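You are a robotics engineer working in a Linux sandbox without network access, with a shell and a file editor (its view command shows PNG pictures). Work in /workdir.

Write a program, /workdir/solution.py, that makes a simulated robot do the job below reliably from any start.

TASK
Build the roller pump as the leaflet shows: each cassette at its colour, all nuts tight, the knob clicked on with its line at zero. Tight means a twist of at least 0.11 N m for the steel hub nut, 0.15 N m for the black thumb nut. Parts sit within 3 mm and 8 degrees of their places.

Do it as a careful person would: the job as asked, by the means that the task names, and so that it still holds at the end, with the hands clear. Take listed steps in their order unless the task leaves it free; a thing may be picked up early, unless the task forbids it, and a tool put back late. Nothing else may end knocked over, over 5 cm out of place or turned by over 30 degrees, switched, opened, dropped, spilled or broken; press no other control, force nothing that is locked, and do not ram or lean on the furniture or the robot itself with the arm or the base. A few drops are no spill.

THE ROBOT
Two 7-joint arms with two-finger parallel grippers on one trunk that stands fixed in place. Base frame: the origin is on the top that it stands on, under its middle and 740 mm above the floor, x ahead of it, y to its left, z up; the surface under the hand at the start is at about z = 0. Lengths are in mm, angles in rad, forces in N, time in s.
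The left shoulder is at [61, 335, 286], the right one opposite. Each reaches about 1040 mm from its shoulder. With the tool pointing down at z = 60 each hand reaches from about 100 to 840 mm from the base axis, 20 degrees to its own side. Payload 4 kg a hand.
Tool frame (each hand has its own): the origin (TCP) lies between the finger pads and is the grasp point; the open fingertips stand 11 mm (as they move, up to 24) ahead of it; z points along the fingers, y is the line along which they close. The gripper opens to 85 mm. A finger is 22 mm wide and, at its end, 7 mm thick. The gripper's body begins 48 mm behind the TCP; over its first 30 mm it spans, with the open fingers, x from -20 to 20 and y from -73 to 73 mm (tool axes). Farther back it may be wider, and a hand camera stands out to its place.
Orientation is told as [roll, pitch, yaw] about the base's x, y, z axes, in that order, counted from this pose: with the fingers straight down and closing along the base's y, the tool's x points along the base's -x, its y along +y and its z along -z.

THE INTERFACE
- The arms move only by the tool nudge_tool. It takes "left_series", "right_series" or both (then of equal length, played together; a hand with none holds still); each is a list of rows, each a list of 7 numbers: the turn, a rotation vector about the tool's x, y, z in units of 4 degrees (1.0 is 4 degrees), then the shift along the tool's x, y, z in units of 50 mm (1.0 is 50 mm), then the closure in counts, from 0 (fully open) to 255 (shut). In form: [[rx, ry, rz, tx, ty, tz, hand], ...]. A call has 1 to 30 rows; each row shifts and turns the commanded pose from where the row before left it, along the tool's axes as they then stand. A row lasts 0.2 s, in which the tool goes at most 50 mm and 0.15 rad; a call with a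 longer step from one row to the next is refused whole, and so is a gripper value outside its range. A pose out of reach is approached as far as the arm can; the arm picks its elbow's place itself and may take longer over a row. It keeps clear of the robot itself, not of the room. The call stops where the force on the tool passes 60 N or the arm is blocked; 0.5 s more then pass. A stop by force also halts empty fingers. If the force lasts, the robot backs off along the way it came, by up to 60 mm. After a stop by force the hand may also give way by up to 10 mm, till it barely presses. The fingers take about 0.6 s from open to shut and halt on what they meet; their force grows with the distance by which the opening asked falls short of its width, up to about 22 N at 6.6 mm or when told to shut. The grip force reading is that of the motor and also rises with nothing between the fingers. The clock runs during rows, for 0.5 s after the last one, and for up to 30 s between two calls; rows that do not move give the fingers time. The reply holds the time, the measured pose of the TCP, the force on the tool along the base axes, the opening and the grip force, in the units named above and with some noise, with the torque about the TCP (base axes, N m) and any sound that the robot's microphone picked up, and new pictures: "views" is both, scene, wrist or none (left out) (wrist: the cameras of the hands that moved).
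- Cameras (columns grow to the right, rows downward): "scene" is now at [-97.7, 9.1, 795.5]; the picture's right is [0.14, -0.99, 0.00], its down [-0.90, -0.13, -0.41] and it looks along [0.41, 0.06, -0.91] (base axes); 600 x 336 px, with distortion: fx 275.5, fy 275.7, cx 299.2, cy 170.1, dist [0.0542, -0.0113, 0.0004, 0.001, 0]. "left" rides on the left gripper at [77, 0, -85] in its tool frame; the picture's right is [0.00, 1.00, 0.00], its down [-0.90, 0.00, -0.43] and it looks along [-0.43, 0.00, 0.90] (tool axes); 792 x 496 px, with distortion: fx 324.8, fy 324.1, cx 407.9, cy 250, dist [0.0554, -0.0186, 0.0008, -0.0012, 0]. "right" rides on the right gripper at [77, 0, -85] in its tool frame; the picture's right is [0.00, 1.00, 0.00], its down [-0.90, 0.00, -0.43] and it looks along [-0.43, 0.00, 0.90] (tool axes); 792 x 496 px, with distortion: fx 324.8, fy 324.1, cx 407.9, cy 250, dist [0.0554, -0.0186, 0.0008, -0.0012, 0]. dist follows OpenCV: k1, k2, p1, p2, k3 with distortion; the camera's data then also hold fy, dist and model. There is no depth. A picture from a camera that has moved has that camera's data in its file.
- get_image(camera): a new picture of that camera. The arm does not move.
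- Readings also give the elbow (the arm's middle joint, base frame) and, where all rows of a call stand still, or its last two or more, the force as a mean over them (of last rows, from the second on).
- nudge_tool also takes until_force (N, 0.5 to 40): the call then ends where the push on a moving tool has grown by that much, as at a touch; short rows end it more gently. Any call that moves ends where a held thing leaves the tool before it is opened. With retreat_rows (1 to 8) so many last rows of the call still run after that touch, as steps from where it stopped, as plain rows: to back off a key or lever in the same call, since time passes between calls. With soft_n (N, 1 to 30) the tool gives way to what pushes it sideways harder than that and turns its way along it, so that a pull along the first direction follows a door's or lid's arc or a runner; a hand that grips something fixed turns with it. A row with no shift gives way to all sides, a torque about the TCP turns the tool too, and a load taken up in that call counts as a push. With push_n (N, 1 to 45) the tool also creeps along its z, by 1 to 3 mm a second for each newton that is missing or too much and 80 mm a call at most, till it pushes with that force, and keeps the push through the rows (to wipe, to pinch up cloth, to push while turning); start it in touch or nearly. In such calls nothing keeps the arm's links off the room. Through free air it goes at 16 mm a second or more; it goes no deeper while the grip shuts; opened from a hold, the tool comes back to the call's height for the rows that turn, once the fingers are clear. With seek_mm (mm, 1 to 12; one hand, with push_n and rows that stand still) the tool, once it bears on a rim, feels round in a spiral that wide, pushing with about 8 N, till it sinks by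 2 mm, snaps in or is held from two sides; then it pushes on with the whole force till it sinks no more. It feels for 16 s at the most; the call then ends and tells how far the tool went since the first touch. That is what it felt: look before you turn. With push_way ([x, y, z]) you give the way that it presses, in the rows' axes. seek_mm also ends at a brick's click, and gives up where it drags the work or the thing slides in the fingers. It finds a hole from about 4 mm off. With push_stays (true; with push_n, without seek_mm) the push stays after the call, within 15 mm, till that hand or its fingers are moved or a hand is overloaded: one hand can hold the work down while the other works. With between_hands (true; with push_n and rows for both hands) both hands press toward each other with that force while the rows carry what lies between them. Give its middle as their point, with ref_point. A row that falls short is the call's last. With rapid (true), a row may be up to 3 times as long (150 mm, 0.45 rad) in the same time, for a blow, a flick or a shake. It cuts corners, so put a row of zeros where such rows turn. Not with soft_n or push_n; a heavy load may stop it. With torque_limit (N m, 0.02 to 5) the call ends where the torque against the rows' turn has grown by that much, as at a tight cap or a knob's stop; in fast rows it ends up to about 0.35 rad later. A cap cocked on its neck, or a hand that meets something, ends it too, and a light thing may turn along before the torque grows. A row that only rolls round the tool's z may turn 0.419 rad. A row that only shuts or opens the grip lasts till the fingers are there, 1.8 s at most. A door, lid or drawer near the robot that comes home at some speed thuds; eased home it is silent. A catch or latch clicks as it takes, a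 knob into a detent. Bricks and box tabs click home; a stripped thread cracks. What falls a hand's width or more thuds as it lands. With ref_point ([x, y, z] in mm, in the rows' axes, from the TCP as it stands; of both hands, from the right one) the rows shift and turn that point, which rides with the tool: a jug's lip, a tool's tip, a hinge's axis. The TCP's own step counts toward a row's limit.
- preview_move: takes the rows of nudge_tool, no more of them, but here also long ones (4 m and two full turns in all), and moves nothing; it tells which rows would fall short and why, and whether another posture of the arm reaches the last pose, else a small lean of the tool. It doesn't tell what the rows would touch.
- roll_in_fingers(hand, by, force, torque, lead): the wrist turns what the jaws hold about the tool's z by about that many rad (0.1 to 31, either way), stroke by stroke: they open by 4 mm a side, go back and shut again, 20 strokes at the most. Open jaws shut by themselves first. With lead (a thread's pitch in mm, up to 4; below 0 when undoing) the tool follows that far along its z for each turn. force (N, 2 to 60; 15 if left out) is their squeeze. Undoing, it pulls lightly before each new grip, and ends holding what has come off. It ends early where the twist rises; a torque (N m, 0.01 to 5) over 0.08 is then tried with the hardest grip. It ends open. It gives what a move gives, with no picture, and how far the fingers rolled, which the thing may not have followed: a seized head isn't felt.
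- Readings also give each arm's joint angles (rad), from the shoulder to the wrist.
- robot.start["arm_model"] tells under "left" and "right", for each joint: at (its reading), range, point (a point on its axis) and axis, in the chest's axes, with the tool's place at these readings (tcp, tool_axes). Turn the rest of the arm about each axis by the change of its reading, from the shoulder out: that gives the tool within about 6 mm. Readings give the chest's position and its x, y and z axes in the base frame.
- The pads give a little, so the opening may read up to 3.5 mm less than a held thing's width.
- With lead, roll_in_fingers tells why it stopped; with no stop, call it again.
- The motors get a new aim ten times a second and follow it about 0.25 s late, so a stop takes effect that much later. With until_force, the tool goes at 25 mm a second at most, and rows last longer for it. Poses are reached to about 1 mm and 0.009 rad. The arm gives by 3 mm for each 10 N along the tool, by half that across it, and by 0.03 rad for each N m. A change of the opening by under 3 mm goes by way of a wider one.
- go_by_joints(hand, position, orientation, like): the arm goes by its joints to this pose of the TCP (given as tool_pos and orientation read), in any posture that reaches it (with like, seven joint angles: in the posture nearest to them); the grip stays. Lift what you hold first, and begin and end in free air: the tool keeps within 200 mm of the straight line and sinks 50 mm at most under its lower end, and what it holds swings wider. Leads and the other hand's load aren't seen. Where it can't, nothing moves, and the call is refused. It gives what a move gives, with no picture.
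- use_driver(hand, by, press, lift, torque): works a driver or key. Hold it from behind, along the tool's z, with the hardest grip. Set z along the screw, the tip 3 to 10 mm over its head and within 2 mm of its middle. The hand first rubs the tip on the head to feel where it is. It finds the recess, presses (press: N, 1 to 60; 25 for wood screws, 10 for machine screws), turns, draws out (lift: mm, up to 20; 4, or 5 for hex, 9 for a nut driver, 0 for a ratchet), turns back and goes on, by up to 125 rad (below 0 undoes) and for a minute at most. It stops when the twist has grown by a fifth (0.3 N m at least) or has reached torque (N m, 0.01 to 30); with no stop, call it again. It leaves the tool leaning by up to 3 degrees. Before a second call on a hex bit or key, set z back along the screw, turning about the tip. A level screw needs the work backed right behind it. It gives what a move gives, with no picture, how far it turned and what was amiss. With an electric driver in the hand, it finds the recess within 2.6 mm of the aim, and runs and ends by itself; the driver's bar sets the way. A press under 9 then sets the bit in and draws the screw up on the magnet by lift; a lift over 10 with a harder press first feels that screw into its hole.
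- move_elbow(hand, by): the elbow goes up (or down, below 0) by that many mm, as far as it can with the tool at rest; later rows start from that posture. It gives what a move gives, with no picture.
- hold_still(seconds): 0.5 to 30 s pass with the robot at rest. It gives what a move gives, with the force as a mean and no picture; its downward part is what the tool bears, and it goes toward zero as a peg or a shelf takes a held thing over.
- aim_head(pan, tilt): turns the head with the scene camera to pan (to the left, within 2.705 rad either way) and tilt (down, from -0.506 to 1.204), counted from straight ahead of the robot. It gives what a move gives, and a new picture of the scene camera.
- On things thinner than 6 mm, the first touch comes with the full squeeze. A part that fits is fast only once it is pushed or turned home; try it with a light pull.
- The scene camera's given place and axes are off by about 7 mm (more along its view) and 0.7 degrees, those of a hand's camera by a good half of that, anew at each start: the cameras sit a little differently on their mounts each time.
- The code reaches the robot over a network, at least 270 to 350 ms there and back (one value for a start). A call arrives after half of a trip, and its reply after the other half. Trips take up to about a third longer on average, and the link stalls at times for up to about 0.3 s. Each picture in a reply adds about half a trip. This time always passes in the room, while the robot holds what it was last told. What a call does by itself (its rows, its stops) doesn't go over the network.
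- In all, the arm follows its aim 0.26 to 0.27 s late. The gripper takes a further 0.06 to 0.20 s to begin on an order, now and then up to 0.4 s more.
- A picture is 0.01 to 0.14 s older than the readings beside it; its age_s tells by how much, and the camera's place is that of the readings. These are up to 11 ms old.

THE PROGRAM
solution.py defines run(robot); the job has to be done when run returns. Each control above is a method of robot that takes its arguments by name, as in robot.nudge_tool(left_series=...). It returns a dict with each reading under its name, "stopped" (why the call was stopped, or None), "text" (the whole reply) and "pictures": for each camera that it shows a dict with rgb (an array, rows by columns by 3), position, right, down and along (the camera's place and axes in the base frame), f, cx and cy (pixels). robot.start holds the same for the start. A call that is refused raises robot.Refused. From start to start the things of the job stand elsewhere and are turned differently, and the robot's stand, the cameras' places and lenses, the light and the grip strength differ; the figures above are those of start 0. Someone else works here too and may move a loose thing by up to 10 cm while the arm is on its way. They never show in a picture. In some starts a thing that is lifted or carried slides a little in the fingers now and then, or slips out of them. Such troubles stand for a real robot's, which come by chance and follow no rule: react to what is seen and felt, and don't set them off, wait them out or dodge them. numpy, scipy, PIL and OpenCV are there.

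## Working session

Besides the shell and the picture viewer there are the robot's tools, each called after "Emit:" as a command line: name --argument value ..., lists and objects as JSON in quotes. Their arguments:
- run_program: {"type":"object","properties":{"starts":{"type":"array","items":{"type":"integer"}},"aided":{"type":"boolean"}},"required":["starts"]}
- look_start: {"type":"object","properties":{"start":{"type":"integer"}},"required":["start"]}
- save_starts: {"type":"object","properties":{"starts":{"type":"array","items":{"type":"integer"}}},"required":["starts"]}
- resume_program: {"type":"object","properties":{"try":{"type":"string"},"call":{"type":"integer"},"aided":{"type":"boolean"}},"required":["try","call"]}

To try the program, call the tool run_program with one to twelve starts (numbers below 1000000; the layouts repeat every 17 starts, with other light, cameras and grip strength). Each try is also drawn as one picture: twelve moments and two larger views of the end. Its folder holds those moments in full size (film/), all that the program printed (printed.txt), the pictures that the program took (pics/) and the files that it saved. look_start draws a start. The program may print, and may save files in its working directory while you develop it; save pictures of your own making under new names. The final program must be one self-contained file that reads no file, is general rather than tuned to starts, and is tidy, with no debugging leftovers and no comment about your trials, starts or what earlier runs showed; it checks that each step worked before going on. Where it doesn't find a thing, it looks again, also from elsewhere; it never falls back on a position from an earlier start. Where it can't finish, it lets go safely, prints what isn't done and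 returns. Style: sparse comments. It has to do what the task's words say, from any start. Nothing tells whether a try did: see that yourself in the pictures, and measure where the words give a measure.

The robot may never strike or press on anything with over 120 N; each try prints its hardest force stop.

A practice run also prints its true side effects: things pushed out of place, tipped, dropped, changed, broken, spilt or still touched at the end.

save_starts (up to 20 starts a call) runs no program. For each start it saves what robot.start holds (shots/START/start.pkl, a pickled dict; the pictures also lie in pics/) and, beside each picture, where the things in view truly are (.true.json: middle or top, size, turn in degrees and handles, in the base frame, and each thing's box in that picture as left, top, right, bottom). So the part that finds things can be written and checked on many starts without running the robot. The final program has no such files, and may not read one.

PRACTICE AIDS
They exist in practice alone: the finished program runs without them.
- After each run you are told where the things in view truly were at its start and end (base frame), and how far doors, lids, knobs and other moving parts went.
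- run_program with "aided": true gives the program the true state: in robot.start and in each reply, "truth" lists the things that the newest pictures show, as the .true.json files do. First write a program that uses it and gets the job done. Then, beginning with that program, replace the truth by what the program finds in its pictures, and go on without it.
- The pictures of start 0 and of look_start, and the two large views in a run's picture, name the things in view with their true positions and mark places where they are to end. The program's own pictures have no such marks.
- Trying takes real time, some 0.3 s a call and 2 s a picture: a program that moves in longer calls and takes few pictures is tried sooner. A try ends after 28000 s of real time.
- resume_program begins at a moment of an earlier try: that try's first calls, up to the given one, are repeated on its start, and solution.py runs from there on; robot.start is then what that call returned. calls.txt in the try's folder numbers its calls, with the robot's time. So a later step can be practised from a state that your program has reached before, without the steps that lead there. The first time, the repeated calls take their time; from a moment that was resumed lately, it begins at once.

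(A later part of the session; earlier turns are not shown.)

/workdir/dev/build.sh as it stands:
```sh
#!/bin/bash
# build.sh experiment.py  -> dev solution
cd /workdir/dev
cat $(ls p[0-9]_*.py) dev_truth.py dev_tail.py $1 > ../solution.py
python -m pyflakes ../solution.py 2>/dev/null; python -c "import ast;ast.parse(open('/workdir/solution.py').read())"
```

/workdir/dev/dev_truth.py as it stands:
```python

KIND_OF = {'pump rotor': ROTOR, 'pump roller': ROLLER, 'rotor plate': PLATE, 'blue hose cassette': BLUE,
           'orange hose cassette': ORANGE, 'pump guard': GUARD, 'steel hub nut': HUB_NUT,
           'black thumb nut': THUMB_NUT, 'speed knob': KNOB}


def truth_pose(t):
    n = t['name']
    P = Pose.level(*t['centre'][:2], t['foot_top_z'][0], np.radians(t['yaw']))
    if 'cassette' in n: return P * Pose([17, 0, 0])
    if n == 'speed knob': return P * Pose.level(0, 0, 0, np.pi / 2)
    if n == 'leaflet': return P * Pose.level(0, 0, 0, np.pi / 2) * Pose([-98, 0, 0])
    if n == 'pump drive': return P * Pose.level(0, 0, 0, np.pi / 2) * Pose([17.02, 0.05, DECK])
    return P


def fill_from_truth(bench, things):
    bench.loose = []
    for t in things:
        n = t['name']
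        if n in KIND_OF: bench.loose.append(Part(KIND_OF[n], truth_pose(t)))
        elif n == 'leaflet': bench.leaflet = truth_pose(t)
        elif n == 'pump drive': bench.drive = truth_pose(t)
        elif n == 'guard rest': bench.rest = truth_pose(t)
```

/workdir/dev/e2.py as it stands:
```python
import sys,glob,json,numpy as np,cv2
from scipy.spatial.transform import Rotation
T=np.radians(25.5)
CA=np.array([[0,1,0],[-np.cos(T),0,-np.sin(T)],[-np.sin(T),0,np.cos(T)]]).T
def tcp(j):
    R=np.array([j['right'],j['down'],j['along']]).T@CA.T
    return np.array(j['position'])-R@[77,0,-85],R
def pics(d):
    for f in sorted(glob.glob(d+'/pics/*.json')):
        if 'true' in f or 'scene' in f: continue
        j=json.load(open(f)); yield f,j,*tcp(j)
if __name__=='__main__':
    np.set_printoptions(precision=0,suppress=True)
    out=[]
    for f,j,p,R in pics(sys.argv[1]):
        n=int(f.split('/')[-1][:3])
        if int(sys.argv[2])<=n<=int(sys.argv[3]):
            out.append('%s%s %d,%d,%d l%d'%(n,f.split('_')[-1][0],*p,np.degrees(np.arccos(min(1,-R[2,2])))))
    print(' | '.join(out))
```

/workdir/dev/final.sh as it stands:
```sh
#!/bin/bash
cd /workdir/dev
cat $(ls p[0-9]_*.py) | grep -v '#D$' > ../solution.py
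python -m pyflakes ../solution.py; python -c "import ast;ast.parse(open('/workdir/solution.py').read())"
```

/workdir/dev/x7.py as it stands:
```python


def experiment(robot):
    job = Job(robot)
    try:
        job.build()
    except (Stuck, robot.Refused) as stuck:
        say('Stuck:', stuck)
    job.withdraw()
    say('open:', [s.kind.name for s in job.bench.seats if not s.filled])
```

View /tmp/rollers_023.png

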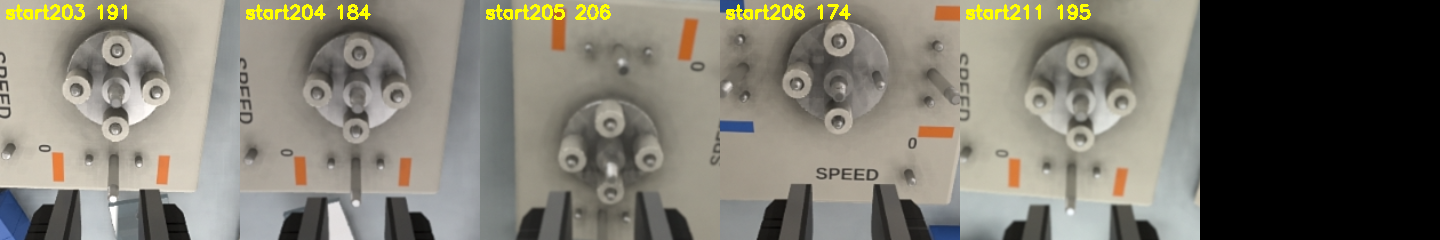

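```bash
cd /workdir/dev; python e2.py ../runs/023_start206 150 260
```

```text
152r 356,9,133 l0 | 155r 354,7,49 l0 | 160r 355,7,28 l0 | 164r 317,-199,166 l0 | 169r 317,-200,123 l0 | 174r 318,-201,188 l0 | 178l 380,47,133 l0 | 180l 382,46,50 l0 | 184l 382,45,28 l0 | 188l 340,-222,166 l0 | 195l 339,-222,125 l3 | 201l 338,-220,189 l2 | 204r 273,-395,126 l23 | 206r 258,-359,47 l24 | 212r 255,-357,32 l23 | 216r 254,-554,58 l23 | 223r 252,-546,134 l0 | 225r 253,-546,46 l0 | 230r 252,-549,30 l0 | 233r 339,-201,166 l0 | 241r 340,-199,141 l0 | 246r 340,-197,207 l0 | 248r 376,-62,131 l0 | 250r 376,-57,47 l0 | 255r 376,-58,27 l0 | 258r 341,-202,163 l0
```

```bash
cd /workdir/runs/023_start206/pics; python -c "
import cv2,numpy as np
cv2.imwrite('/tmp/r206.png',np.hstack([cv2.resize(cv2.imread(f)[110:390,270:550],(380,380)) for f in ('188_left.png','195_left.png','201_left.png')]))"
```

```text
(no output)
```

View /tmp/r206.png

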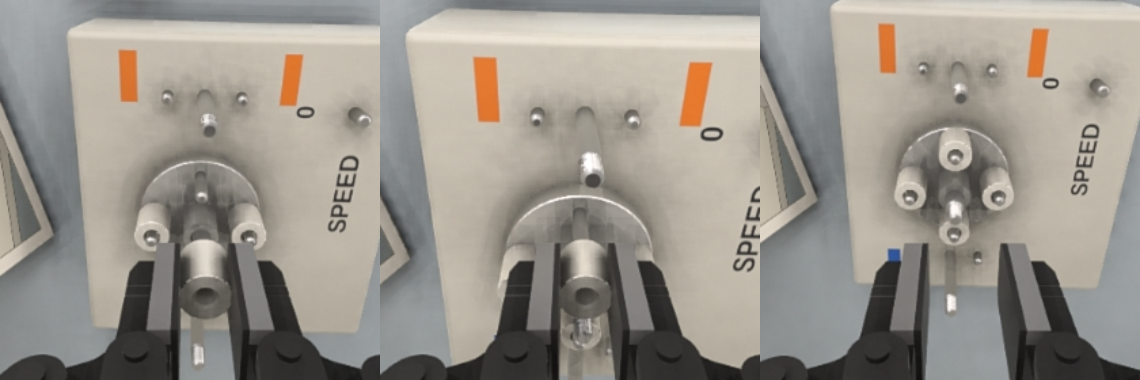

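```bash
cd /workdir/dev; ./build.sh x7.py
```

```text
(no output)
```

Emit:
run_program --starts '[203,207,208]' --aided true

```text
start 203: the program ran to its end; ended at 1335 s after 436 calls; force stops 0; side effects: none; picture: runs/024_start203/film.png
truly, at the start (base frame, mm): pump rotor middle [324.0, 78.0, 16.0], turned -101.0 degrees; pump roller middle [285.0, -35.0, 9.0], turned -96.0 degrees; pump roller middle [250.0, 141.0, 9.0], turned 104.0 degrees; pump roller middle [297.0, -71.0, 9.0], turned 17.0 degrees; pump roller middle [349.0, 195.0, 9.0], turned -98.0 degrees; rotor plate middle [137.0, -115.0, 7.0], turned -119.0 degrees; blue hose cassette middle [240.0, -354.0, 18.0], turned 116.0 degrees; pump guard middle [376.0, -380.0, 16.0], turned -77.0 degrees; steel hub nut middle [361.0, -67.0, 7.0], turned -123.0 degrees; black thumb nut middle [294.0, -535.0, 7.0], turned 81.0 degrees; black thumb nut middle [377.0, -550.0, 7.0], turned 137.0 degrees; speed knob middle [443.0, 151.0, 9.0], turned 33.0 degrees; leaflet middle [556.0, -222.0, 133.0], turned -92.0 degrees; guard rest middle [376.0, -380.0, 7.0], turned -77.0 degrees; pump drive middle [323.0, -200.0, 54.0], turned -90.0 degrees
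truly, at the end (base frame, mm): pump rotor middle [340.0, -200.0, 77.0], turned 177.0 degrees; pump roller middle [319.0, -199.0, 79.0], turned -76.0 degrees; pump roller middle [360.0, -200.0, 79.0], turned -72.0 degrees; rotor plate middle [339.0, -200.0, 96.0], turned -92.0 degrees; blue hose cassette middle [339.0, -163.0, 78.0], turned 90.0 degrees; orange hose cassette middle [340.0, -236.0, 78.0], turned -90.0 degrees; pump guard middle [340.0, -199.0, 99.0], turned 90.0 degrees; steel hub nut middle [340.0, -200.0, 110.0], turned -51.0 degrees; black thumb nut middle [339.0, -146.0, 109.0], turned -121.0 degrees; black thumb nut middle [340.0, -254.0, 109.0], turned -115.0 degrees; speed knob middle [274.0, -248.0, 70.0], turned -89.0 degrees; leaflet middle [556.0, -222.0, 133.0], turned -92.0 degrees; guard rest middle [376.0, -380.0, 7.0], turned -77.0 degrees; pump drive middle [323.0, -200.0, 54.0], turned -90.0 degrees
open: []

start 207: the program ran to its end; ended at 1267 s after 410 calls; force stops 0; side effects: none; picture: runs/024_start207/film.png
truly, at the start (base frame, mm): pump rotor middle [369.0, 409.0, 16.0], turned 10.0 degrees; pump roller middle [281.0, 181.0, 9.0], turned -63.0 degrees; pump roller middle [197.0, 294.0, 9.0], turned -71.0 degrees; pump roller middle [217.0, 251.0, 9.0], turned -94.0 degrees; pump roller middle [216.0, 149.0, 9.0], turned -58.0 degrees; rotor plate middle [125.0, 209.0, 7.0], turned 121.0 degrees; blue hose cassette middle [80.0, -125.0, 18.0], turned -137.0 degrees; orange hose cassette middle [196.0, -351.0, 18.0], turned 16.0 degrees; pump guard middle [299.0, -250.0, 16.0], turned -103.0 degrees; steel hub nut middle [384.0, 198.0, 7.0], turned -107.0 degrees; black thumb nut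 middle [280.0, -356.0, 7.0], turned 165.0 degrees; black thumb nut middle [483.0, -374.0, 7.0], turned -156.0 degrees; speed knob middle [395.0, 253.0, 9.0], turned -18.0 degrees; pump drive middle [323.0, 0.0, 54.0], turned -90.0 degrees; leaflet middle [599.0, -48.0, 133.0], turned -105.0 degrees; guard rest middle [299.0, -250.0, 7.0], turned -103.0 degrees
truly, at the end (base frame, mm): pump rotor middle [340.0, -1.0, 77.0], turned -93.0 degrees; pump roller middle [361.0, -2.0, 79.0], turned -35.0 degrees; pump roller middle [319.0, 0.0, 79.0], turned -58.0 degrees; rotor plate middle [340.0, -1.0, 96.0], turned 88.0 degrees; blue hose cassette middle [340.0, 36.0, 78.0], turned 89.0 degrees; orange hose cassette middle [340.0, -37.0, 78.0], turned -90.0 degrees; pump guard middle [340.0, -1.0, 99.0], turned -91.0 degrees; steel hub nut middle [340.0, -1.0, 110.0], turned 4.0 degrees; black thumb nut middle [340.0, -55.0, 109.0], turned -88.0 degrees; black thumb nut middle [340.0, 53.0, 109.0], turned -15.0 degrees; speed knob middle [274.0, -48.0, 70.0], turned -92.0 degrees; leaflet middle [599.0, -48.0, 133.0], turned -105.0 degrees
open: []

start 208: the program ran to its end; ended at 1244 s after 396 calls; force stops 0; side effects: none; picture: runs/024_start208/film.png
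truly, at the start (base frame, mm): pump rotor middle [392.0, 178.0, 16.0], turned 116.0 degrees; pump roller middle [307.0, 83.0, 9.0], turned 121.0 degrees; pump roller middle [129.0, 172.0, 9.0], turned -19.0 degrees; pump roller middle [203.0, 44.0, 9.0], turned -119.0 degrees; pump roller middle [318.0, 4.0, 9.0], turned 40.0 degrees; rotor plate middle [128.0, -104.0, 7.0], turned 115.0 degrees; blue hose cassette middle [105.0, -220.0, 18.0], turned -70.0 degrees; orange hose cassette middle [188.0, -351.0, 18.0], turned 78.0 degrees; pump guard middle [341.0, -343.0, 16.0], turned -99.0 degrees; steel hub nut middle [232.0, 4.0, 7.0], turned -96.0 degrees; black thumb nut middle [218.0, -426.0, 7.0], turned -65.0 degrees; black thumb nut middle [488.0, -382.0, 7.0], turned -120.0 degrees; speed knob middle [328.0, 264.0, 9.0], turned 11.0 degrees; leaflet middle [536.0, -110.0, 133.0], turned -101.0 degrees; pump drive middle [273.0, -150.0, 54.0], turned -90.0 degrees; guard rest middle [341.0, -343.0, 7.0], turned -99.0 degrees
truly, at the end (base frame, mm): pump rotor middle [290.0, -150.0, 77.0], turned 95.0 degrees; pump roller middle [311.0, -148.0, 79.0], turned -52.0 degrees; pump roller middle [269.0, -152.0, 79.0], turned -42.0 degrees; rotor plate middle [290.0, -150.0, 96.0], turned 96.0 degrees; blue hose cassette middle [291.0, -113.0, 78.0], turned 90.0 degrees; orange hose cassette middle [291.0, -187.0, 78.0], turned -90.0 degrees; pump guard middle [290.0, -150.0, 99.0], turned -90.0 degrees; steel hub nut middle [290.0, -150.0, 110.0], turned 46.0 degrees; black thumb nut middle [290.0, -204.0, 109.0], turned 72.0 degrees; black thumb nut middle [290.0, -96.0, 109.0], turned 97.0 degrees; speed knob middle [224.0, -198.0, 70.0], turned -90.0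 degrees; leaflet middle [536.0, -110.0, 133.0], turned -101.0 degrees; guard rest middle [341.0, -343.0, 7.0], turned -99.0 degrees
open: []
```

```bash
cd /workdir/runs; for s in 203 207 208; do echo == $s; grep -n -B7 -A4 "Trying\|No look" 024_start$s/dbg.txt | cut -c1-200; grep -n "risk\|unwound" 024_start$s/dbg.txt | cut -c1-160; done
```

```text
== 203
125:[236 610] risk 1.32 [ 1.64  0.37  1.58  2.09 -0.44  1.09 -3.06]
234:[422 1306] risk 0.57 [ 0.61  0.48  0.25  1.87 -0.15  0.81  0.47]
== 207
62-[130 256] in hand [-0.39 -0.    0.36] [-0.   -0.56 -0.  ] 0.76
63-   <132 nudge_tool> stopped in row 5 (left hand): the force on the tool changed by as much as was asked; the commanded pose now lies on the row's line, as far along as the tool got
64-[132 260] felt [0.47 0.1  0.19] [0.1 1.1 0.7]
65-[135 265] on post (array([0.62, 0.29, 0.  ]), np.float64(-0.0), np.float64(0.52))
66-[135 265] CHECKPOINT seat 3
67-[135 265] pick roller 0 [217.07 251.69   0.  ] right 7.67 14.70 [0. 0.] 179.89
68-[136 269] risk inf [ 0.02  0.38  0.04  1.09 -0.01  1.67  0.54]
69:Trying again: no free way for the right hand
70-[136 269]   at right [ 529.6 -329.2  400.1] [-0.04 -0.16] 85.10 [-0.4  0.  -0.3]
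71-[138 272] pick roller 0 [217.07 251.69   0.  ] left 6.90 14.70 [12.   20.78] 182.01
72-[140 278] sight [ 0.02 -0.41  0.  ] -0.00 0.63 0.90
73-[142 281] close [0. 0. 0.] 0.00 0.00
74:Trying again: the roller is not where it was
75-[142 281]   at left [229.5 244.1  51.2] [11.91 20.98] 27.30 [ 0.4  -0.05 -0.03]
76-[147 288] suspect roller [269.19 254.62   0.  ]
77-[151 296]   upright 0.77 0.84
78-[151 296] inspected roller roller 0 [269.24 254.82  -0.  ] -0.00 0.71 0.84 True
68:[136 269] risk inf [ 0.02  0.38  0.04  1.09 -0.01  1.67  0.54]
== 208
134:[240 624] risk 0.80 [ 1.    0.76 -0.44  1.48  0.19  0.58  0.37]
```

```bash
cd /workdir/dev; ./final.sh 2>/dev/null; md5sum ../solution.py final_v1.py
```

```text
c1581937d23e774c8b737dc62f3b1324  ../solution.py
c1581937d23e774c8b737dc62f3b1324  final_v1.py
```

Emit:
run_program --starts '[212,213,214,215,216,217,218,219,220,221,222,223]' --aided false

```text
start 212: the program ran to its end; ended at 1206 s after 387 calls; force stops 0; side effects: none; picture: runs/025_start212/film.png
truly, at the start (base frame, mm): pump rotor middle [130.0, -54.0, 16.0], turned 62.0 degrees; pump roller middle [92.0, 136.0, 9.0], turned 163.0 degrees; pump roller middle [124.0, 262.0, 9.0], turned 15.0 degrees; pump roller middle [264.0, 79.0, 9.0], turned -117.0 degrees; pump roller middle [286.0, 183.0, 9.0], turned -120.0 degrees; rotor plate middle [382.0, 277.0, 7.0], turned 119.0 degrees; blue hose cassette middle [205.0, -203.0, 18.0], turned 83.0 degrees; orange hose cassette middle [85.0, -213.0, 18.0], turned 72.0 degrees; pump guard middle [312.0, -240.0, 16.0], turned -85.0 degrees; steel hub nut middle [221.0, 135.0, 7.0], turned 154.0 degrees; black thumb nut middle [247.0, -319.0, 7.0], turned -20.0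 degrees; black thumb nut middle [340.0, -380.0, 7.0], turned 175.0 degrees; speed knob middle [306.0, 237.0, 9.0], turned 178.0 degrees; leaflet middle [520.0, -77.0, 133.0], turned -73.0 degrees; pump drive middle [273.0, -50.0, 54.0], turned -90.0 degrees; guard rest middle [312.0, -240.0, 7.0], turned -85.0 degrees
truly, at the end (base frame, mm): pump rotor middle [290.0, -51.0, 77.0], turned 179.0 degrees; pump roller middle [269.0, -51.0, 79.0], turned 71.0 degrees; pump roller middle [311.0, -51.0, 79.0], turned -89.0 degrees; rotor plate middle [291.0, -51.0, 96.0], turned 89.0 degrees; blue hose cassette middle [290.0, -14.0, 78.0], turned 91.0 degrees; orange hose cassette middle [290.0, -88.0, 78.0], turned -90.0 degrees; pump guard middle [290.0, -50.0, 99.0], turned -90.0 degrees; steel hub nut middle [290.0, -51.0, 110.0], turned -109.0 degrees; black thumb nut middle [291.0, -105.0, 109.0], turned 70.0 degrees; black thumb nut middle [290.0, 3.0, 109.0], turned -27.0 degrees; speed knob middle [225.0, -99.0, 70.0], turned -90.0 degrees; leaflet middle [520.0, -77.0, 133.0], turned -73.0 degrees
The pump is built.

start 213: the program ran to its end; ended at 1216 s after 379 calls; force stops 0; side effects: none; picture: runs/025_start213/film.png
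truly, at the start (base frame, mm): pump rotor middle [298.0, -20.0, 16.0], turned -31.0 degrees; rotor plate middle [133.0, 3.0, 7.0], turned 83.0 degrees; blue hose cassette middle [275.0, -377.0, 18.0], turned 136.0 degrees; pump guard middle [374.0, -403.0, 16.0], turned -93.0 degrees; steel hub nut middle [380.0, 46.0, 7.0], turned -106.0 degrees; black thumb nut middle [321.0, -529.0, 7.0], turned -145.0 degrees; black thumb nut middle [474.0, -485.0, 7.0], turned 153.0 degrees; speed knob middle [433.0, 168.0, 9.0], turned -108.0 degrees; leaflet middle [564.0, -190.0, 133.0], turned -77.0 degrees; pump drive middle [323.0, -200.0, 54.0], turned -90.0 degrees; guard rest middle [374.0, -403.0, 7.0], turned -93.0 degrees
truly, at the end (base frame, mm): pump rotor middle [340.0, -200.0, 77.0], turned -3.0 degrees; pump roller middle [361.0, -202.0, 79.0], turned -73.0 degrees; rotor plate middle [340.0, -200.0, 96.0], turned -3.0 degrees; blue hose cassette middle [340.0, -164.0, 78.0], turned 90.0 degrees; orange hose cassette middle [340.0, -237.0, 78.0], turned -90.0 degrees; pump guard middle [340.0, -200.0, 99.0], turned 90.0 degrees; steel hub nut middle [340.0, -200.0, 110.0], turned 7.0 degrees; black thumb nut middle [341.0, -146.0, 109.0], turned 10.0 degrees; black thumb nut middle [340.0, -254.0, 109.0], turned -77.0 degrees; speed knob middle [274.0, -248.0, 70.0], turned -90.0 degrees; leaflet middle [564.0, -190.0, 133.0], turned -77.0 degrees; guard rest middle [374.0, -403.0, 7.0], turned -93.0 degrees; pump drive middle [323.0, -200.0, 54.0], turned -90.0 degrees
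The pump is built.

start 214: the program ran to its end; ended at 1284 s after 432 calls; force stops 0; side effects: none; picture: runs/025_start214/film.png
truly, at the start (base frame, mm): pump rotor middle [376.0, 248.0, 16.0], turned 108.0 degrees; pump roller middle [252.0, -31.0, 9.0], turned 38.0 degrees; pump roller middle [272.0, -78.0, 9.0], turned 99.0 degrees; pump roller middle [301.0, 24.0, 9.0], turned 179.0 degrees; rotor plate middle [150.0, 14.0, 7.0], turned -164.0 degrees; blue hose cassette middle [127.0, -217.0, 18.0], turned 63.0 degrees; orange hose cassette middle [179.0, -370.0, 18.0], turned -42.0 degrees; pump guard middle [293.0, -393.0, 16.0], turned -72.0 degrees; steel hub nut middle [366.0, -41.0, 7.0], turned 76.0 degrees; black thumb nut middle [224.0, -561.0, 7.0], turned -77.0 degrees; black thumb nut middle [410.0, -581.0, 7.0], turned 5.0 degrees; speed knob middle [568.0, 133.0, 9.0], turned 69.0 degrees; leaflet middle [593.0, -167.0, 133.0], turned -98.0 degrees; pump drive middle [323.0, -200.0, 54.0], turned -90.0 degrees; guard rest middle [293.0, -393.0, 7.0], turned -72.0 degrees
truly, at the end (base frame, mm): pump rotor middle [341.0, -200.0, 77.0], turned -3.0 degrees; pump roller middle [361.0, -202.0, 79.0], turned 9.0 degrees; pump roller middle [320.0, -200.0, 79.0], turned -141.0 degrees; rotor plate middle [340.0, -201.0, 96.0], turned 176.0 degrees; blue hose cassette middle [340.0, -163.0, 78.0], turned 90.0 degrees; orange hose cassette middle [340.0, -238.0, 78.0], turned -90.0 degrees; pump guard middle [341.0, -200.0, 99.0], turned 90.0 degrees; steel hub nut middle [340.0, -200.0, 110.0], turned 172.0 degrees; black thumb nut middle [340.0, -146.0, 109.0], turned 93.0 degrees; black thumb nut middle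 [340.0, -254.0, 109.0], turned 146.0 degrees; speed knob middle [274.0, -248.0, 70.0], turned -90.0 degrees; leaflet middle [593.0, -167.0, 133.0], turned -98.0 degrees; pump drive middle [323.0, -200.0, 54.0], turned -90.0 degrees
Trying again: the plate is not where it was
Trying again: no free way for the left hand
The pump is built.

start 215: the program ran to its end; ended at 814 s after 317 calls; force stops 0; side effects: none; picture: runs/025_start215/film.png
truly, at the start (base frame, mm): pump rotor middle [198.0, 301.0, 16.0], turned 92.0 degrees; pump roller middle [117.0, 66.0, 9.0], turned -86.0 degrees; pump roller middle [321.0, 229.0, 9.0], turned 176.0 degrees; pump roller middle [247.0, 182.0, 9.0], turned -123.0 degrees; pump roller middle [369.0, 273.0, 9.0], turned -154.0 degrees; rotor plate middle [369.0, 118.0, 7.0], turned -3.0 degrees; blue hose cassette middle [162.0, -93.0, 18.0], turned 89.0 degrees; orange hose cassette middle [198.0, -397.0, 18.0], turned 169.0 degrees; pump guard middle [309.0, -236.0, 16.0], turned -62.0 degrees; steel hub nut middle [428.0, 202.0, 7.0], turned -173.0 degrees; black thumb nut middle [191.0, -284.0, 7.0], turned 117.0 degrees; black thumb nut middle [361.0, -344.0, 7.0], turned -82.0 degrees; speed knob middle [475.0, 267.0, 9.0], turned 160.0 degrees; pump drive middle [323.0, -50.0, 54.0], turned -90.0 degrees; leaflet middle [560.0, -71.0, 133.0], turned -78.0 degrees; guard rest middle [309.0, -236.0, 7.0], turned -62.0 degrees
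truly, at the end (base frame, mm): pump rotor middle [340.0, -50.0, 77.0], turned 1.0 degrees; pump roller middle [341.0, -71.0, 79.0], turned -110.0 degrees; pump roller middle [361.0, -49.0, 79.0], turned -170.0 degrees; rotor plate middle [340.0, -50.0, 96.0], turned -88.0 degrees; blue hose cassette middle [162.0, -93.0, 18.0], turned 89.0 degrees; orange hose cassette middle [198.0, -397.0, 18.0], turned 169.0 degrees; pump guard middle [309.0, -236.0, 16.0], turned -62.0 degrees; steel hub nut middle [569.0, 162.0, 7.0], turned -18.0 degrees; black thumb nut middle [191.0, -284.0, 7.0], turned 117.0 degrees; black thumb nut middle [361.0, -344.0, 7.0], turned -82.0 degrees; speed knob middle [475.0, 267.0, 9.0], turned 160.0 degrees; leaflet middle [560.0, -71.0, 133.0], turned -78.0 degrees
Trying again: the left hand was stopped: stopped in row 7 (left hand): the held thing left the tool; the commanded pose is now the measured one
Trying again: the fingers met something at the roller
Trying again: the fingers met something at the roller
Trying again: the plate is not where it was
Trying again: the left hand was stopped: stopped in row 1 (left hand): the held thing left the tool; the commanded pose is now the measured one
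Trying again: no hand can take the hub nut
Trying again: no hand can take the hub nut
Trying again: no hand can take the hub nut
Trying again: no hand can take the hub nut
Trying again: no hand can take the hub nut
Trying again: no hand can take the hub nut
Trying again: no hand can take the hub nut
Cannot go on: too many tries
Not fitted, or not tight: hub nut, blue cassette, orange cassette, guard, thumb nut, thumb nut, knob

start 216: the program ran to its end; ended at 1176 s after 388 calls; force stops 0; side effects: none; picture: runs/025_start216/film.png
truly, at the start (base frame, mm): pump rotor middle [526.0, 220.0, 16.0], turned -154.0 degrees; pump roller middle [336.0, 87.0, 9.0], turned -130.0 degrees; pump roller middle [320.0, 256.0, 9.0], turned -1.0 degrees; pump roller middle [299.0, 84.0, 9.0], turned -117.0 degrees; pump roller middle [306.0, 135.0, 9.0], turned -123.0 degrees; rotor plate middle [85.0, 173.0, 7.0], turned 60.0 degrees; blue hose cassette middle [171.0, -311.0, 18.0], turned -84.0 degrees; orange hose cassette middle [189.0, -477.0, 18.0], turned -22.0 degrees; pump guard middle [336.0, -284.0, 16.0], turned -70.0 degrees; steel hub nut middle [422.0, 100.0, 7.0], turned 1.0 degrees; black thumb nut middle [385.0, -414.0, 7.0], turned -98.0 degrees; black thumb nut middle [368.0, -473.0, 7.0], turned -156.0 degrees; speed knob middle [289.0, 303.0, 9.0], turned -174.0 degrees; leaflet middle [602.0, -78.0, 133.0], turned -100.0 degrees; pump drive middle [323.0, -100.0, 54.0], turned -90.0 degrees; guard rest middle [336.0, -284.0, 7.0], turned -70.0 degrees
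truly, at the end (base frame, mm): pump rotor middle [340.0, -100.0, 77.0], turned -175.0 degrees; pump roller middle [342.0, -121.0, 79.0], turned -169.0 degrees; pump roller middle [361.0, -98.0, 79.0], turned 110.0 degrees; rotor plate middle [341.0, -101.0, 96.0], turned 95.0 degrees; blue hose cassette middle [341.0, -64.0, 78.0], turned 90.0 degrees; orange hose cassette middle [341.0, -138.0, 78.0], turned -90.0 degrees; pump guard middle [341.0, -101.0, 99.0], turned 90.0 degrees; steel hub nut middle [340.0, -100.0, 110.0], turned 85.0 degrees; black thumb nut middle [340.0, -46.0, 109.0], turned 25.0 degrees; black thumb nut middle [340.0, -154.0, 109.0], turned -11.0 degrees; speed knob middle [274.0, -148.0, 70.0], turned -91.0 degrees; leaflet middle [602.0, -78.0, 133.0], turned -100.0 degrees; guard rest middle [336.0, -284.0, 7.0], turned -70.0 degrees
The pump is built.

start 217: the program ran to its end; ended at 1370 s after 470 calls; force stops 0; side effects: none; picture: runs/025_start217/film.png
truly, at the start (base frame, mm): pump rotor middle [274.0, 153.0, 16.0], turned 178.0 degrees; pump roller middle [150.0, 239.0, 9.0], turned -166.0 degrees; pump roller middle [244.0, 238.0, 9.0], turned -41.0 degrees; pump roller middle [129.0, 313.0, 9.0], turned 30.0 degrees; rotor plate middle [68.0, 115.0, 7.0], turned 58.0 degrees; blue hose cassette middle [53.0, -178.0, 18.0], turned 12.0 degrees; orange hose cassette middle [167.0, -215.0, 18.0], turned -98.0 degrees; pump guard middle [301.0, -240.0, 16.0], turned -88.0 degrees; steel hub nut middle [339.0, 250.0, 7.0], turned -112.0 degrees; black thumb nut middle [146.0, -332.0, 7.0], turned -111.0 degrees; black thumb nut middle [235.0, -318.0, 7.0], turned 172.0 degrees; speed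 knob middle [277.0, 290.0, 9.0], turned -151.0 degrees; leaflet middle [454.0, -39.0, 133.0], turned -92.0 degrees; pump drive middle [223.0, 0.0, 54.0], turned -90.0 degrees; guard rest middle [301.0, -240.0, 7.0], turned -88.0 degrees
truly, at the end (base frame, mm): pump rotor middle [240.0, 0.0, 77.0], turned 178.0 degrees; pump roller middle [260.0, -1.0, 79.0], turned 134.0 degrees; rotor plate middle [240.0, 0.0, 96.0], turned -2.0 degrees; blue hose cassette middle [240.0, 37.0, 78.0], turned 90.0 degrees; orange hose cassette middle [240.0, -37.0, 78.0], turned -90.0 degrees; pump guard middle [240.0, 0.0, 99.0], turned -90.0 degrees; steel hub nut middle [240.0, 0.0, 110.0], turned -45.0 degrees; black thumb nut middle [240.0, 54.0, 109.0], turned 29.0 degrees; black thumb nut middle [240.0, -54.0, 109.0], turned -12.0 degrees; speed knob middle [174.0, -48.0, 70.0], turned -90.0 degrees; leaflet middle [454.0, -39.0, 133.0], turned -92.0 degrees
Trying again: the roller is not where it was
Trying again: the left hand was stopped: stopped in row 5 (left hand): the held thing left the tool; the commanded pose is now the measured one
Trying again: the right hand was stopped: stopped in row 7 (right hand): the held thing left the tool; the commanded pose is now the measured one
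The pump is built.

start 218: the program ran to its end; ended at 1246 s after 387 calls; force stops 0; side effects: none; picture: runs/025_start218/film.png
truly, at the start (base frame, mm): pump rotor middle [126.0, 189.0, 16.0], turned 23.0 degrees; pump roller middle [209.0, 230.0, 9.0], turned -70.0 degrees; pump roller middle [366.0, 150.0, 9.0], turned -30.0 degrees; rotor plate middle [370.0, 69.0, 7.0], turned -31.0 degrees; blue hose cassette middle [271.0, -251.0, 18.0], turned 86.0 degrees; orange hose cassette middle [170.0, -387.0, 18.0], turned 99.0 degrees; pump guard middle [375.0, -281.0, 16.0], turned -80.0 degrees; steel hub nut middle [478.0, 202.0, 7.0], turned 129.0 degrees; black thumb nut middle [398.0, -394.0, 7.0], turned -145.0 degrees; black thumb nut middle [470.0, -394.0, 7.0], turned 6.0 degrees; speed knob middle [360.0, 231.0, 9.0], turned 119.0 degrees; leaflet middle [550.0, -141.0, 133.0], turned -89.0 degrees; pump drive middle [323.0, -100.0, 54.0], turned -90.0 degrees; guard rest middle [375.0, -281.0, 7.0], turned -80.0 degrees
truly, at the end (base frame, mm): pump rotor middle [341.0, -101.0, 77.0], turned 87.0 degrees; pump roller middle [361.0, -102.0, 79.0], turned -125.0 degrees; pump roller middle [320.0, -100.0, 79.0], turned 167.0 degrees; rotor plate middle [341.0, -101.0, 96.0], turned -92.0 degrees; blue hose cassette middle [341.0, -64.0, 78.0], turned 90.0 degrees; orange hose cassette middle [340.0, -138.0, 78.0], turned -90.0 degrees; pump guard middle [340.0, -101.0, 99.0], turned 90.0 degrees; steel hub nut middle [340.0, -101.0, 110.0], turned -168.0 degrees; black thumb nut middle [341.0, -47.0, 109.0], turned 9.0 degrees; black thumb nut middle [340.0, -155.0, 109.0], turned -106.0 degrees; speed knob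 middle [274.0, -148.0, 70.0], turned -88.0 degrees; leaflet middle [550.0, -141.0, 133.0], turned -89.0 degrees; guard rest middle [375.0, -281.0, 7.0], turned -80.0 degrees
Trying again: the right hand was stopped: stopped in row 1 (right hand): the held thing left the tool; the commanded pose is now the measured one
Trying again: the blue cassette is not where it was
The pump is built.

start 219: the program ran to its end; ended at 1231 s after 408 calls; force stops 0; side effects: none; picture: runs/025_start219/film.png
truly, at the start (base frame, mm): pump rotor middle [371.0, 182.0, 16.0], turned 101.0 degrees; pump roller middle [214.0, 295.0, 9.0], turned 137.0 degrees; pump roller middle [169.0, 205.0, 9.0], turned -74.0 degrees; pump roller middle [323.0, 410.0, 9.0], turned -27.0 degrees; rotor plate middle [145.0, 129.0, 7.0], turned 81.0 degrees; blue hose cassette middle [107.0, -70.0, 18.0], turned -109.0 degrees; orange hose cassette middle [111.0, -196.0, 18.0], turned 82.0 degrees; pump guard middle [321.0, -191.0, 16.0], turned -101.0 degrees; steel hub nut middle [339.0, 293.0, 7.0], turned -76.0 degrees; black thumb nut middle [279.0, -366.0, 7.0], turned -136.0 degrees; black thumb nut middle [386.0, -315.0, 7.0], turned -173.0 degrees; speed knob middle [393.0, 261.0, 9.0], turned 153.0 degrees; leaflet middle [531.0, 5.0, 133.0], turned -89.0 degrees; pump drive middle [273.0, 0.0, 54.0], turned -90.0 degrees; guard rest middle [321.0, -191.0, 7.0], turned -101.0 degrees
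truly, at the end (base frame, mm): pump rotor middle [290.0, 0.0, 77.0], turned -2.0 degrees; pump roller middle [311.0, 0.0, 79.0], turned -43.0 degrees; rotor plate middle [290.0, 0.0, 96.0], turned -2.0 degrees; blue hose cassette middle [291.0, 37.0, 78.0], turned 90.0 degrees; orange hose cassette middle [291.0, -37.0, 78.0], turned -90.0 degrees; pump guard middle [290.0, 1.0, 99.0], turned -90.0 degrees; steel hub nut middle [290.0, 0.0, 110.0], turned -23.0 degrees; black thumb nut middle [290.0, -54.0, 109.0], turned 20.0 degrees; black thumb nut middle [290.0, 54.0, 109.0], turned -28.0 degrees; speed knob middle [224.0, -48.0, 70.0], turned -90.0 degrees
The pump is built.

start 220: the program ran to its end; ended at 1312 s after 447 calls; force stops 0; side effects: none; picture: runs/025_start220/film.png
truly, at the start (base frame, mm): pump rotor middle [325.0, 78.0, 16.0], turned -102.0 degrees; pump roller middle [285.0, -35.0, 9.0], turned -96.0 degrees; pump roller middle [251.0, 141.0, 9.0], turned 104.0 degrees; pump roller middle [297.0, -71.0, 9.0], turned 17.0 degrees; pump roller middle [349.0, 194.0, 9.0], turned -98.0 degrees; rotor plate middle [137.0, -115.0, 7.0], turned -119.0 degrees; blue hose cassette middle [240.0, -354.0, 18.0], turned 116.0 degrees; pump guard middle [376.0, -380.0, 16.0], turned -77.0 degrees; steel hub nut middle [361.0, -67.0, 7.0], turned -123.0 degrees; black thumb nut middle [294.0, -535.0, 7.0], turned 81.0 degrees; black thumb nut middle [377.0, -550.0, 7.0], turned 137.0 degrees; speed knob middle [443.0, 151.0, 9.0], turned 33.0 degrees; leaflet middle [556.0, -222.0, 133.0], turned -92.0 degrees; pump drive middle [323.0, -200.0, 54.0], turned -90.0 degrees; guard rest middle [376.0, -380.0, 7.0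], turned -77.0 degrees
truly, at the end (base frame, mm): pump rotor middle [341.0, -200.0, 77.0], turned 178.0 degrees; pump roller middle [320.0, -200.0, 79.0], turned -75.0 degrees; pump roller middle [361.0, -201.0, 79.0], turned 111.0 degrees; rotor plate middle [341.0, -201.0, 96.0], turned -92.0 degrees; blue hose cassette middle [340.0, -163.0, 78.0], turned 90.0 degrees; orange hose cassette middle [341.0, -237.0, 78.0], turned -90.0 degrees; pump guard middle [340.0, -201.0, 99.0], turned 90.0 degrees; steel hub nut middle [340.0, -201.0, 110.0], turned -56.0 degrees; black thumb nut middle [341.0, -147.0, 109.0], turned -124.0 degrees; black thumb nut middle [340.0, -255.0, 109.0], turned -96.0 degrees; speed knob middle [274.0, -248.0, 70.0], turned -90.0 degrees; leaflet middle [556.0, -222.0, 133.0], turned -92.0 degrees; guard rest middle [376.0, -380.0, 7.0], turned -77.0 degrees; pump drive middle [323.0, -200.0, 54.0], turned -90.0 degrees
Trying again: the right hand was stopped: stopped in row 2 (right hand): the held thing left the tool; the commanded pose is now the measured one
Trying again: the thumb nut does not show well in the fingers
The pump is built.

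start 221: the program ran to its end; ended at 1195 s after 360 calls; force stops 0; side effects: none; picture: runs/025_start221/film.png
truly, at the start (base frame, mm): pump rotor middle [334.0, 426.0, 16.0], turned -30.0 degrees; pump roller middle [223.0, 76.0, 9.0], turned -108.0 degrees; pump roller middle [329.0, 203.0, 9.0], turned 66.0 degrees; pump roller middle [285.0, 273.0, 9.0], turned -23.0 degrees; rotor plate middle [485.0, 399.0, 7.0], turned 79.0 degrees; blue hose cassette middle [162.0, -47.0, 18.0], turned 67.0 degrees; orange hose cassette middle [81.0, -200.0, 18.0], turned 23.0 degrees; pump guard middle [325.0, -185.0, 16.0], turned -72.0 degrees; steel hub nut middle [390.0, 249.0, 7.0], turned 104.0 degrees; black thumb nut middle [347.0, -297.0, 7.0], turned -173.0 degrees; black thumb nut middle [439.0, -360.0, 7.0], turned -42.0 degrees; speed knob middle [507.0, 288.0, 9.0], turned -46.0 degrees; pump drive middle [323.0, 0.0, 54.0], turned -90.0 degrees; leaflet middle [566.0, -59.0, 133.0], turned -94.0 degrees; guard rest middle [325.0, -185.0, 7.0], turned -72.0 degrees
truly, at the end (base frame, mm): pump rotor middle [340.0, -1.0, 77.0], turned -90.0 degrees; pump roller middle [360.0, 0.0, 79.0], turned -82.0 degrees; rotor plate middle [340.0, -1.0, 96.0], turned 2.0 degrees; blue hose cassette middle [341.0, 37.0, 78.0], turned 90.0 degrees; orange hose cassette middle [340.0, -38.0, 78.0], turned -90.0 degrees; pump guard middle [339.0, 0.0, 99.0], turned 90.0 degrees; steel hub nut middle [340.0, 0.0, 110.0], turned 167.0 degrees; black thumb nut middle [340.0, 54.0, 109.0], turned -34.0 degrees; black thumb nut middle [340.0, -54.0, 109.0], turned 67.0 degrees; speed knob middle [274.0, -48.0, 70.0], turned -91.0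 degrees; leaflet middle [566.0, -59.0, 133.0], turned -94.0 degrees
Trying again: the roller is not where it was
Trying again: no free way for the right hand
The pump is built.

start 222: the program ran to its end; ended at 1193 s after 358 calls; force stops 0; side effects: none; picture: runs/025_start222/film.png
truly, at the start (base frame, mm): pump rotor middle [153.0, 150.0, 16.0], turned -70.0 degrees; pump roller middle [89.0, 234.0, 9.0], turned -67.0 degrees; pump roller middle [339.0, 161.0, 9.0], turned 99.0 degrees; pump roller middle [367.0, 197.0, 9.0], turned -90.0 degrees; rotor plate middle [259.0, 88.0, 7.0], turned 123.0 degrees; blue hose cassette middle [199.0, -208.0, 18.0], turned 160.0 degrees; orange hose cassette middle [-10.0, -206.0, 18.0], turned -35.0 degrees; pump guard middle [301.0, -234.0, 16.0], turned -83.0 degrees; steel hub nut middle [345.0, 73.0, 7.0], turned -25.0 degrees; black thumb nut middle [226.0, -330.0, 7.0], turned 168.0 degrees; black thumb nut middle [384.0, -436.0, 7.0], turned -100.0 degrees; speed knob middle [393.0, 336.0, 9.0], turned -11.0 degrees; leaflet middle [535.0, -101.0, 133.0], turned -103.0 degrees; pump drive middle [273.0, -50.0, 54.0], turned -90.0 degrees; guard rest middle [301.0, -234.0, 7.0], turned -83.0 degrees
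truly, at the end (base frame, mm): pump rotor middle [291.0, -50.0, 77.0], turned -86.0 degrees; pump roller middle [311.0, -49.0, 79.0], turned -154.0 degrees; rotor plate middle [291.0, -50.0, 96.0], turned -176.0 degrees; blue hose cassette middle [291.0, -13.0, 78.0], turned 90.0 degrees; orange hose cassette middle [291.0, -87.0, 78.0], turned -90.0 degrees; pump guard middle [290.0, -50.0, 99.0], turned -90.0 degrees; steel hub nut middle [291.0, -50.0, 110.0], turned -48.0 degrees; black thumb nut middle [290.0, -104.0, 109.0], turned -119.0 degrees; black thumb nut middle [291.0, 4.0, 109.0], turned 50.0 degrees; speed knob middle [225.0, -98.0, 70.0], turned -90.0 degrees; leaflet middle [535.0, -101.0, 133.0], turned -103.0 degrees
The pump is built.

start 223: the program ran to its end; ended at 1275 s after 434 calls; force stops 0; side effects: none; picture: runs/025_start223/film.png
truly, at the start (base frame, mm): pump rotor middle [409.0, 125.0, 16.0], turned 89.0 degrees; pump roller middle [356.0, 9.0, 9.0], turned 78.0 degrees; pump roller middle [340.0, 82.0, 9.0], turned -146.0 degrees; pump roller middle [216.0, 79.0, 9.0], turned -40.0 degrees; pump roller middle [384.0, 47.0, 9.0], turned -45.0 degrees; rotor plate middle [254.0, -351.0, 7.0], turned -171.0 degrees; blue hose cassette middle [159.0, -313.0, 18.0], turned 1.0 degrees; pump guard middle [382.0, -367.0, 16.0], turned -94.0 degrees; steel hub nut middle [376.0, -59.0, 7.0], turned 43.0 degrees; black thumb nut middle [285.0, -464.0, 7.0], turned -19.0 degrees; black thumb nut middle [353.0, -515.0, 7.0], turned -114.0 degrees; speed knob middle [483.0, 127.0, 9.0], turned -88.0 degrees; leaflet middle [573.0, -330.0, 133.0], turned -76.0 degrees; pump drive middle [323.0, -200.0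, 54.0], turned -90.0 degrees; guard rest middle [382.0, -367.0, 7.0], turned -94.0 degrees
truly, at the end (base frame, mm): pump rotor middle [340.0, -200.0, 77.0], turned 3.0 degrees; pump roller middle [361.0, -199.0, 79.0], turned -157.0 degrees; rotor plate middle [340.0, -201.0, 96.0], turned -87.0 degrees; blue hose cassette middle [340.0, -163.0, 78.0], turned 90.0 degrees; orange hose cassette middle [340.0, -237.0, 78.0], turned -90.0 degrees; pump guard middle [341.0, -200.0, 99.0], turned 90.0 degrees; steel hub nut middle [340.0, -200.0, 110.0], turned 106.0 degrees; black thumb nut middle [340.0, -254.0, 109.0], turned 128.0 degrees; black thumb nut middle [341.0, -146.0, 109.0], turned 38.0 degrees; speed knob middle [274.0, -248.0, 70.0], turned -90.0 degrees; leaflet middle [573.0, -330.0, 133.0], turned -76.0 degrees; guard rest middle [382.0, -367.0, 7.0], turned -94.0 degrees; pump drive middle [323.0, -200.0, 54.0], turned -90.0 degrees
The pump is built.
```

```bash
cd /workdir/dev; md5sum ../solution.py final_v1.py; python e2.py ../runs/025_start215 90 400; ls ../runs/025_start215/film
```

```text
c1581937d23e774c8b737dc62f3b1324  ../solution.py
c1581937d23e774c8b737dc62f3b1324  final_v1.py
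94l 339,-49,171 l0 | 96l 325,229,134 l0 | 99l 322,228,54 l0 | 103l 322,227,29 l0 | 107l 363,-51,164 l0 | 113l 362,-49,124 l0 | 118l 360,-48,189 l0 | 121l 371,274,133 l0 | 123l 371,271,52 l0 | 127l 371,272,28 l0 | 130l 340,-27,165 l0 | 135l 341,-28,124 l0 | 140l 338,-27,188 l0 | 143l 120,66,133 l0 | 145l 117,66,50 l0 | 148l 118,66,29 l0 | 156l 315,-58,249 l0 | 159l 232,54,110 l0 | 161l 230,53,108 l0 | 165r 246,181,133 l0 | 167r 246,181,48 l0 | 171r 246,182,28 l0 | 175r 316,-49,163 l0 | 178r 318,-49,123 l0 | 183r 318,-49,187 l0 | 191l 322,129,50 l71 | 193l 259,77,29 l71 | 201l 320,130,53 l71 | 203l 261,77,27 l71 | 214r 232,53,128 l0 | 216r 231,54,46 l0 | 219r 230,53,24 l0 | 229r 200,76,108 l0 | 231r 200,75,108 l0 | 236l 183,60,131 l9 | 238l 193,70,48 l9 | 241l 196,72,27 l9 | 256l 301,179,110 l0 | 258l 302,181,109 l0 | 261l 303,183,134 l0 | 263l 303,182,49 l0 | 268l 303,183,29 l0 | 271l 340,-71,165 l0 | 279l 340,-70,124 l0 | 284l 342,-72,191 l0 | 286l 371,119,133 l0 | 291l 386,109,248 l0 | 294l 344,94,110 l0 | 296l 338,93,108 l0 | 300l 342,94,135 l0 | 302l 341,94,46 l0 | 306l 342,92,30 l0 | 310l 339,-51,166 l0 | 314l 340,-49,143 l0 | 319l 342,-48,209 l0 | 321l 425,201,130 l0 | 323l 431,202,47 l0 | 327l 429,202,27 l0 | 334l 448,196,251 l0 | 336l 534,222,82 l40 | 346l 456,97,155 l40
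00_0s.png
01_26s.png
02_65s.png
03_96s.png
04_141s.png
05_175s.png
06_240s.png
07_300s.png
08_417s.png
09_515s.png
10_713s.png
11_814s.png
```

View /workdir/runs/025_start215/film.png

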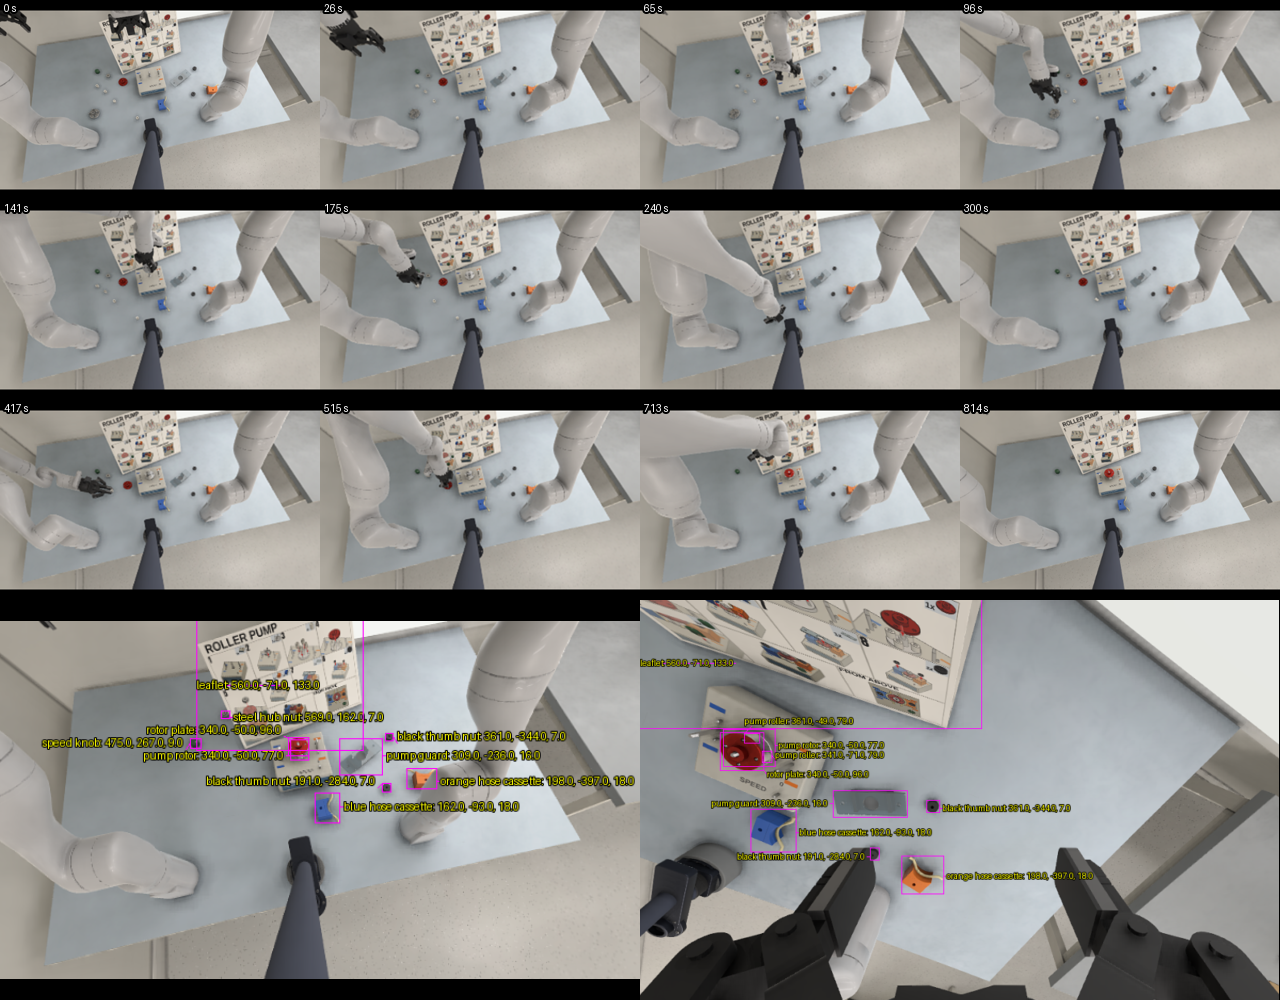

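```bash
cd /workdir/runs/025_start215/pics; python -c "
import cv2,numpy as np
ims=[cv2.resize(cv2.imread(f),(528,330)) for f in ('334_left.png','336_left.png','346_left.png')]
cv2.imwrite('/tmp/r215.png',np.hstack(ims))"; tail -22 ../calls.txt | tr '\n' ';'
```

```text
296 575.1 s move_elbow;297 576.3 s nudge_tool;298 577.8 s move_elbow;299 579.2 s nudge_tool;300 580.4 s nudge_tool;301 582.8 s move_elbow;302 614.1 s nudge_tool;303 615.2 s nudge_tool;304 616.9 s nudge_tool;305 648.2 s nudge_tool;306 649.4 s nudge_tool;307 680.6 s nudge_tool;308 681.7 s nudge_tool;309 713.0 s nudge_tool;310 714.1 s nudge_tool;311 745.4 s nudge_tool;312 746.5 s nudge_tool;313 777.8 s nudge_tool;314 779.0 s nudge_tool;315 810.3 s nudge_tool;316 811.4 s nudge_tool;317 814.0 s nudge_tool;
```

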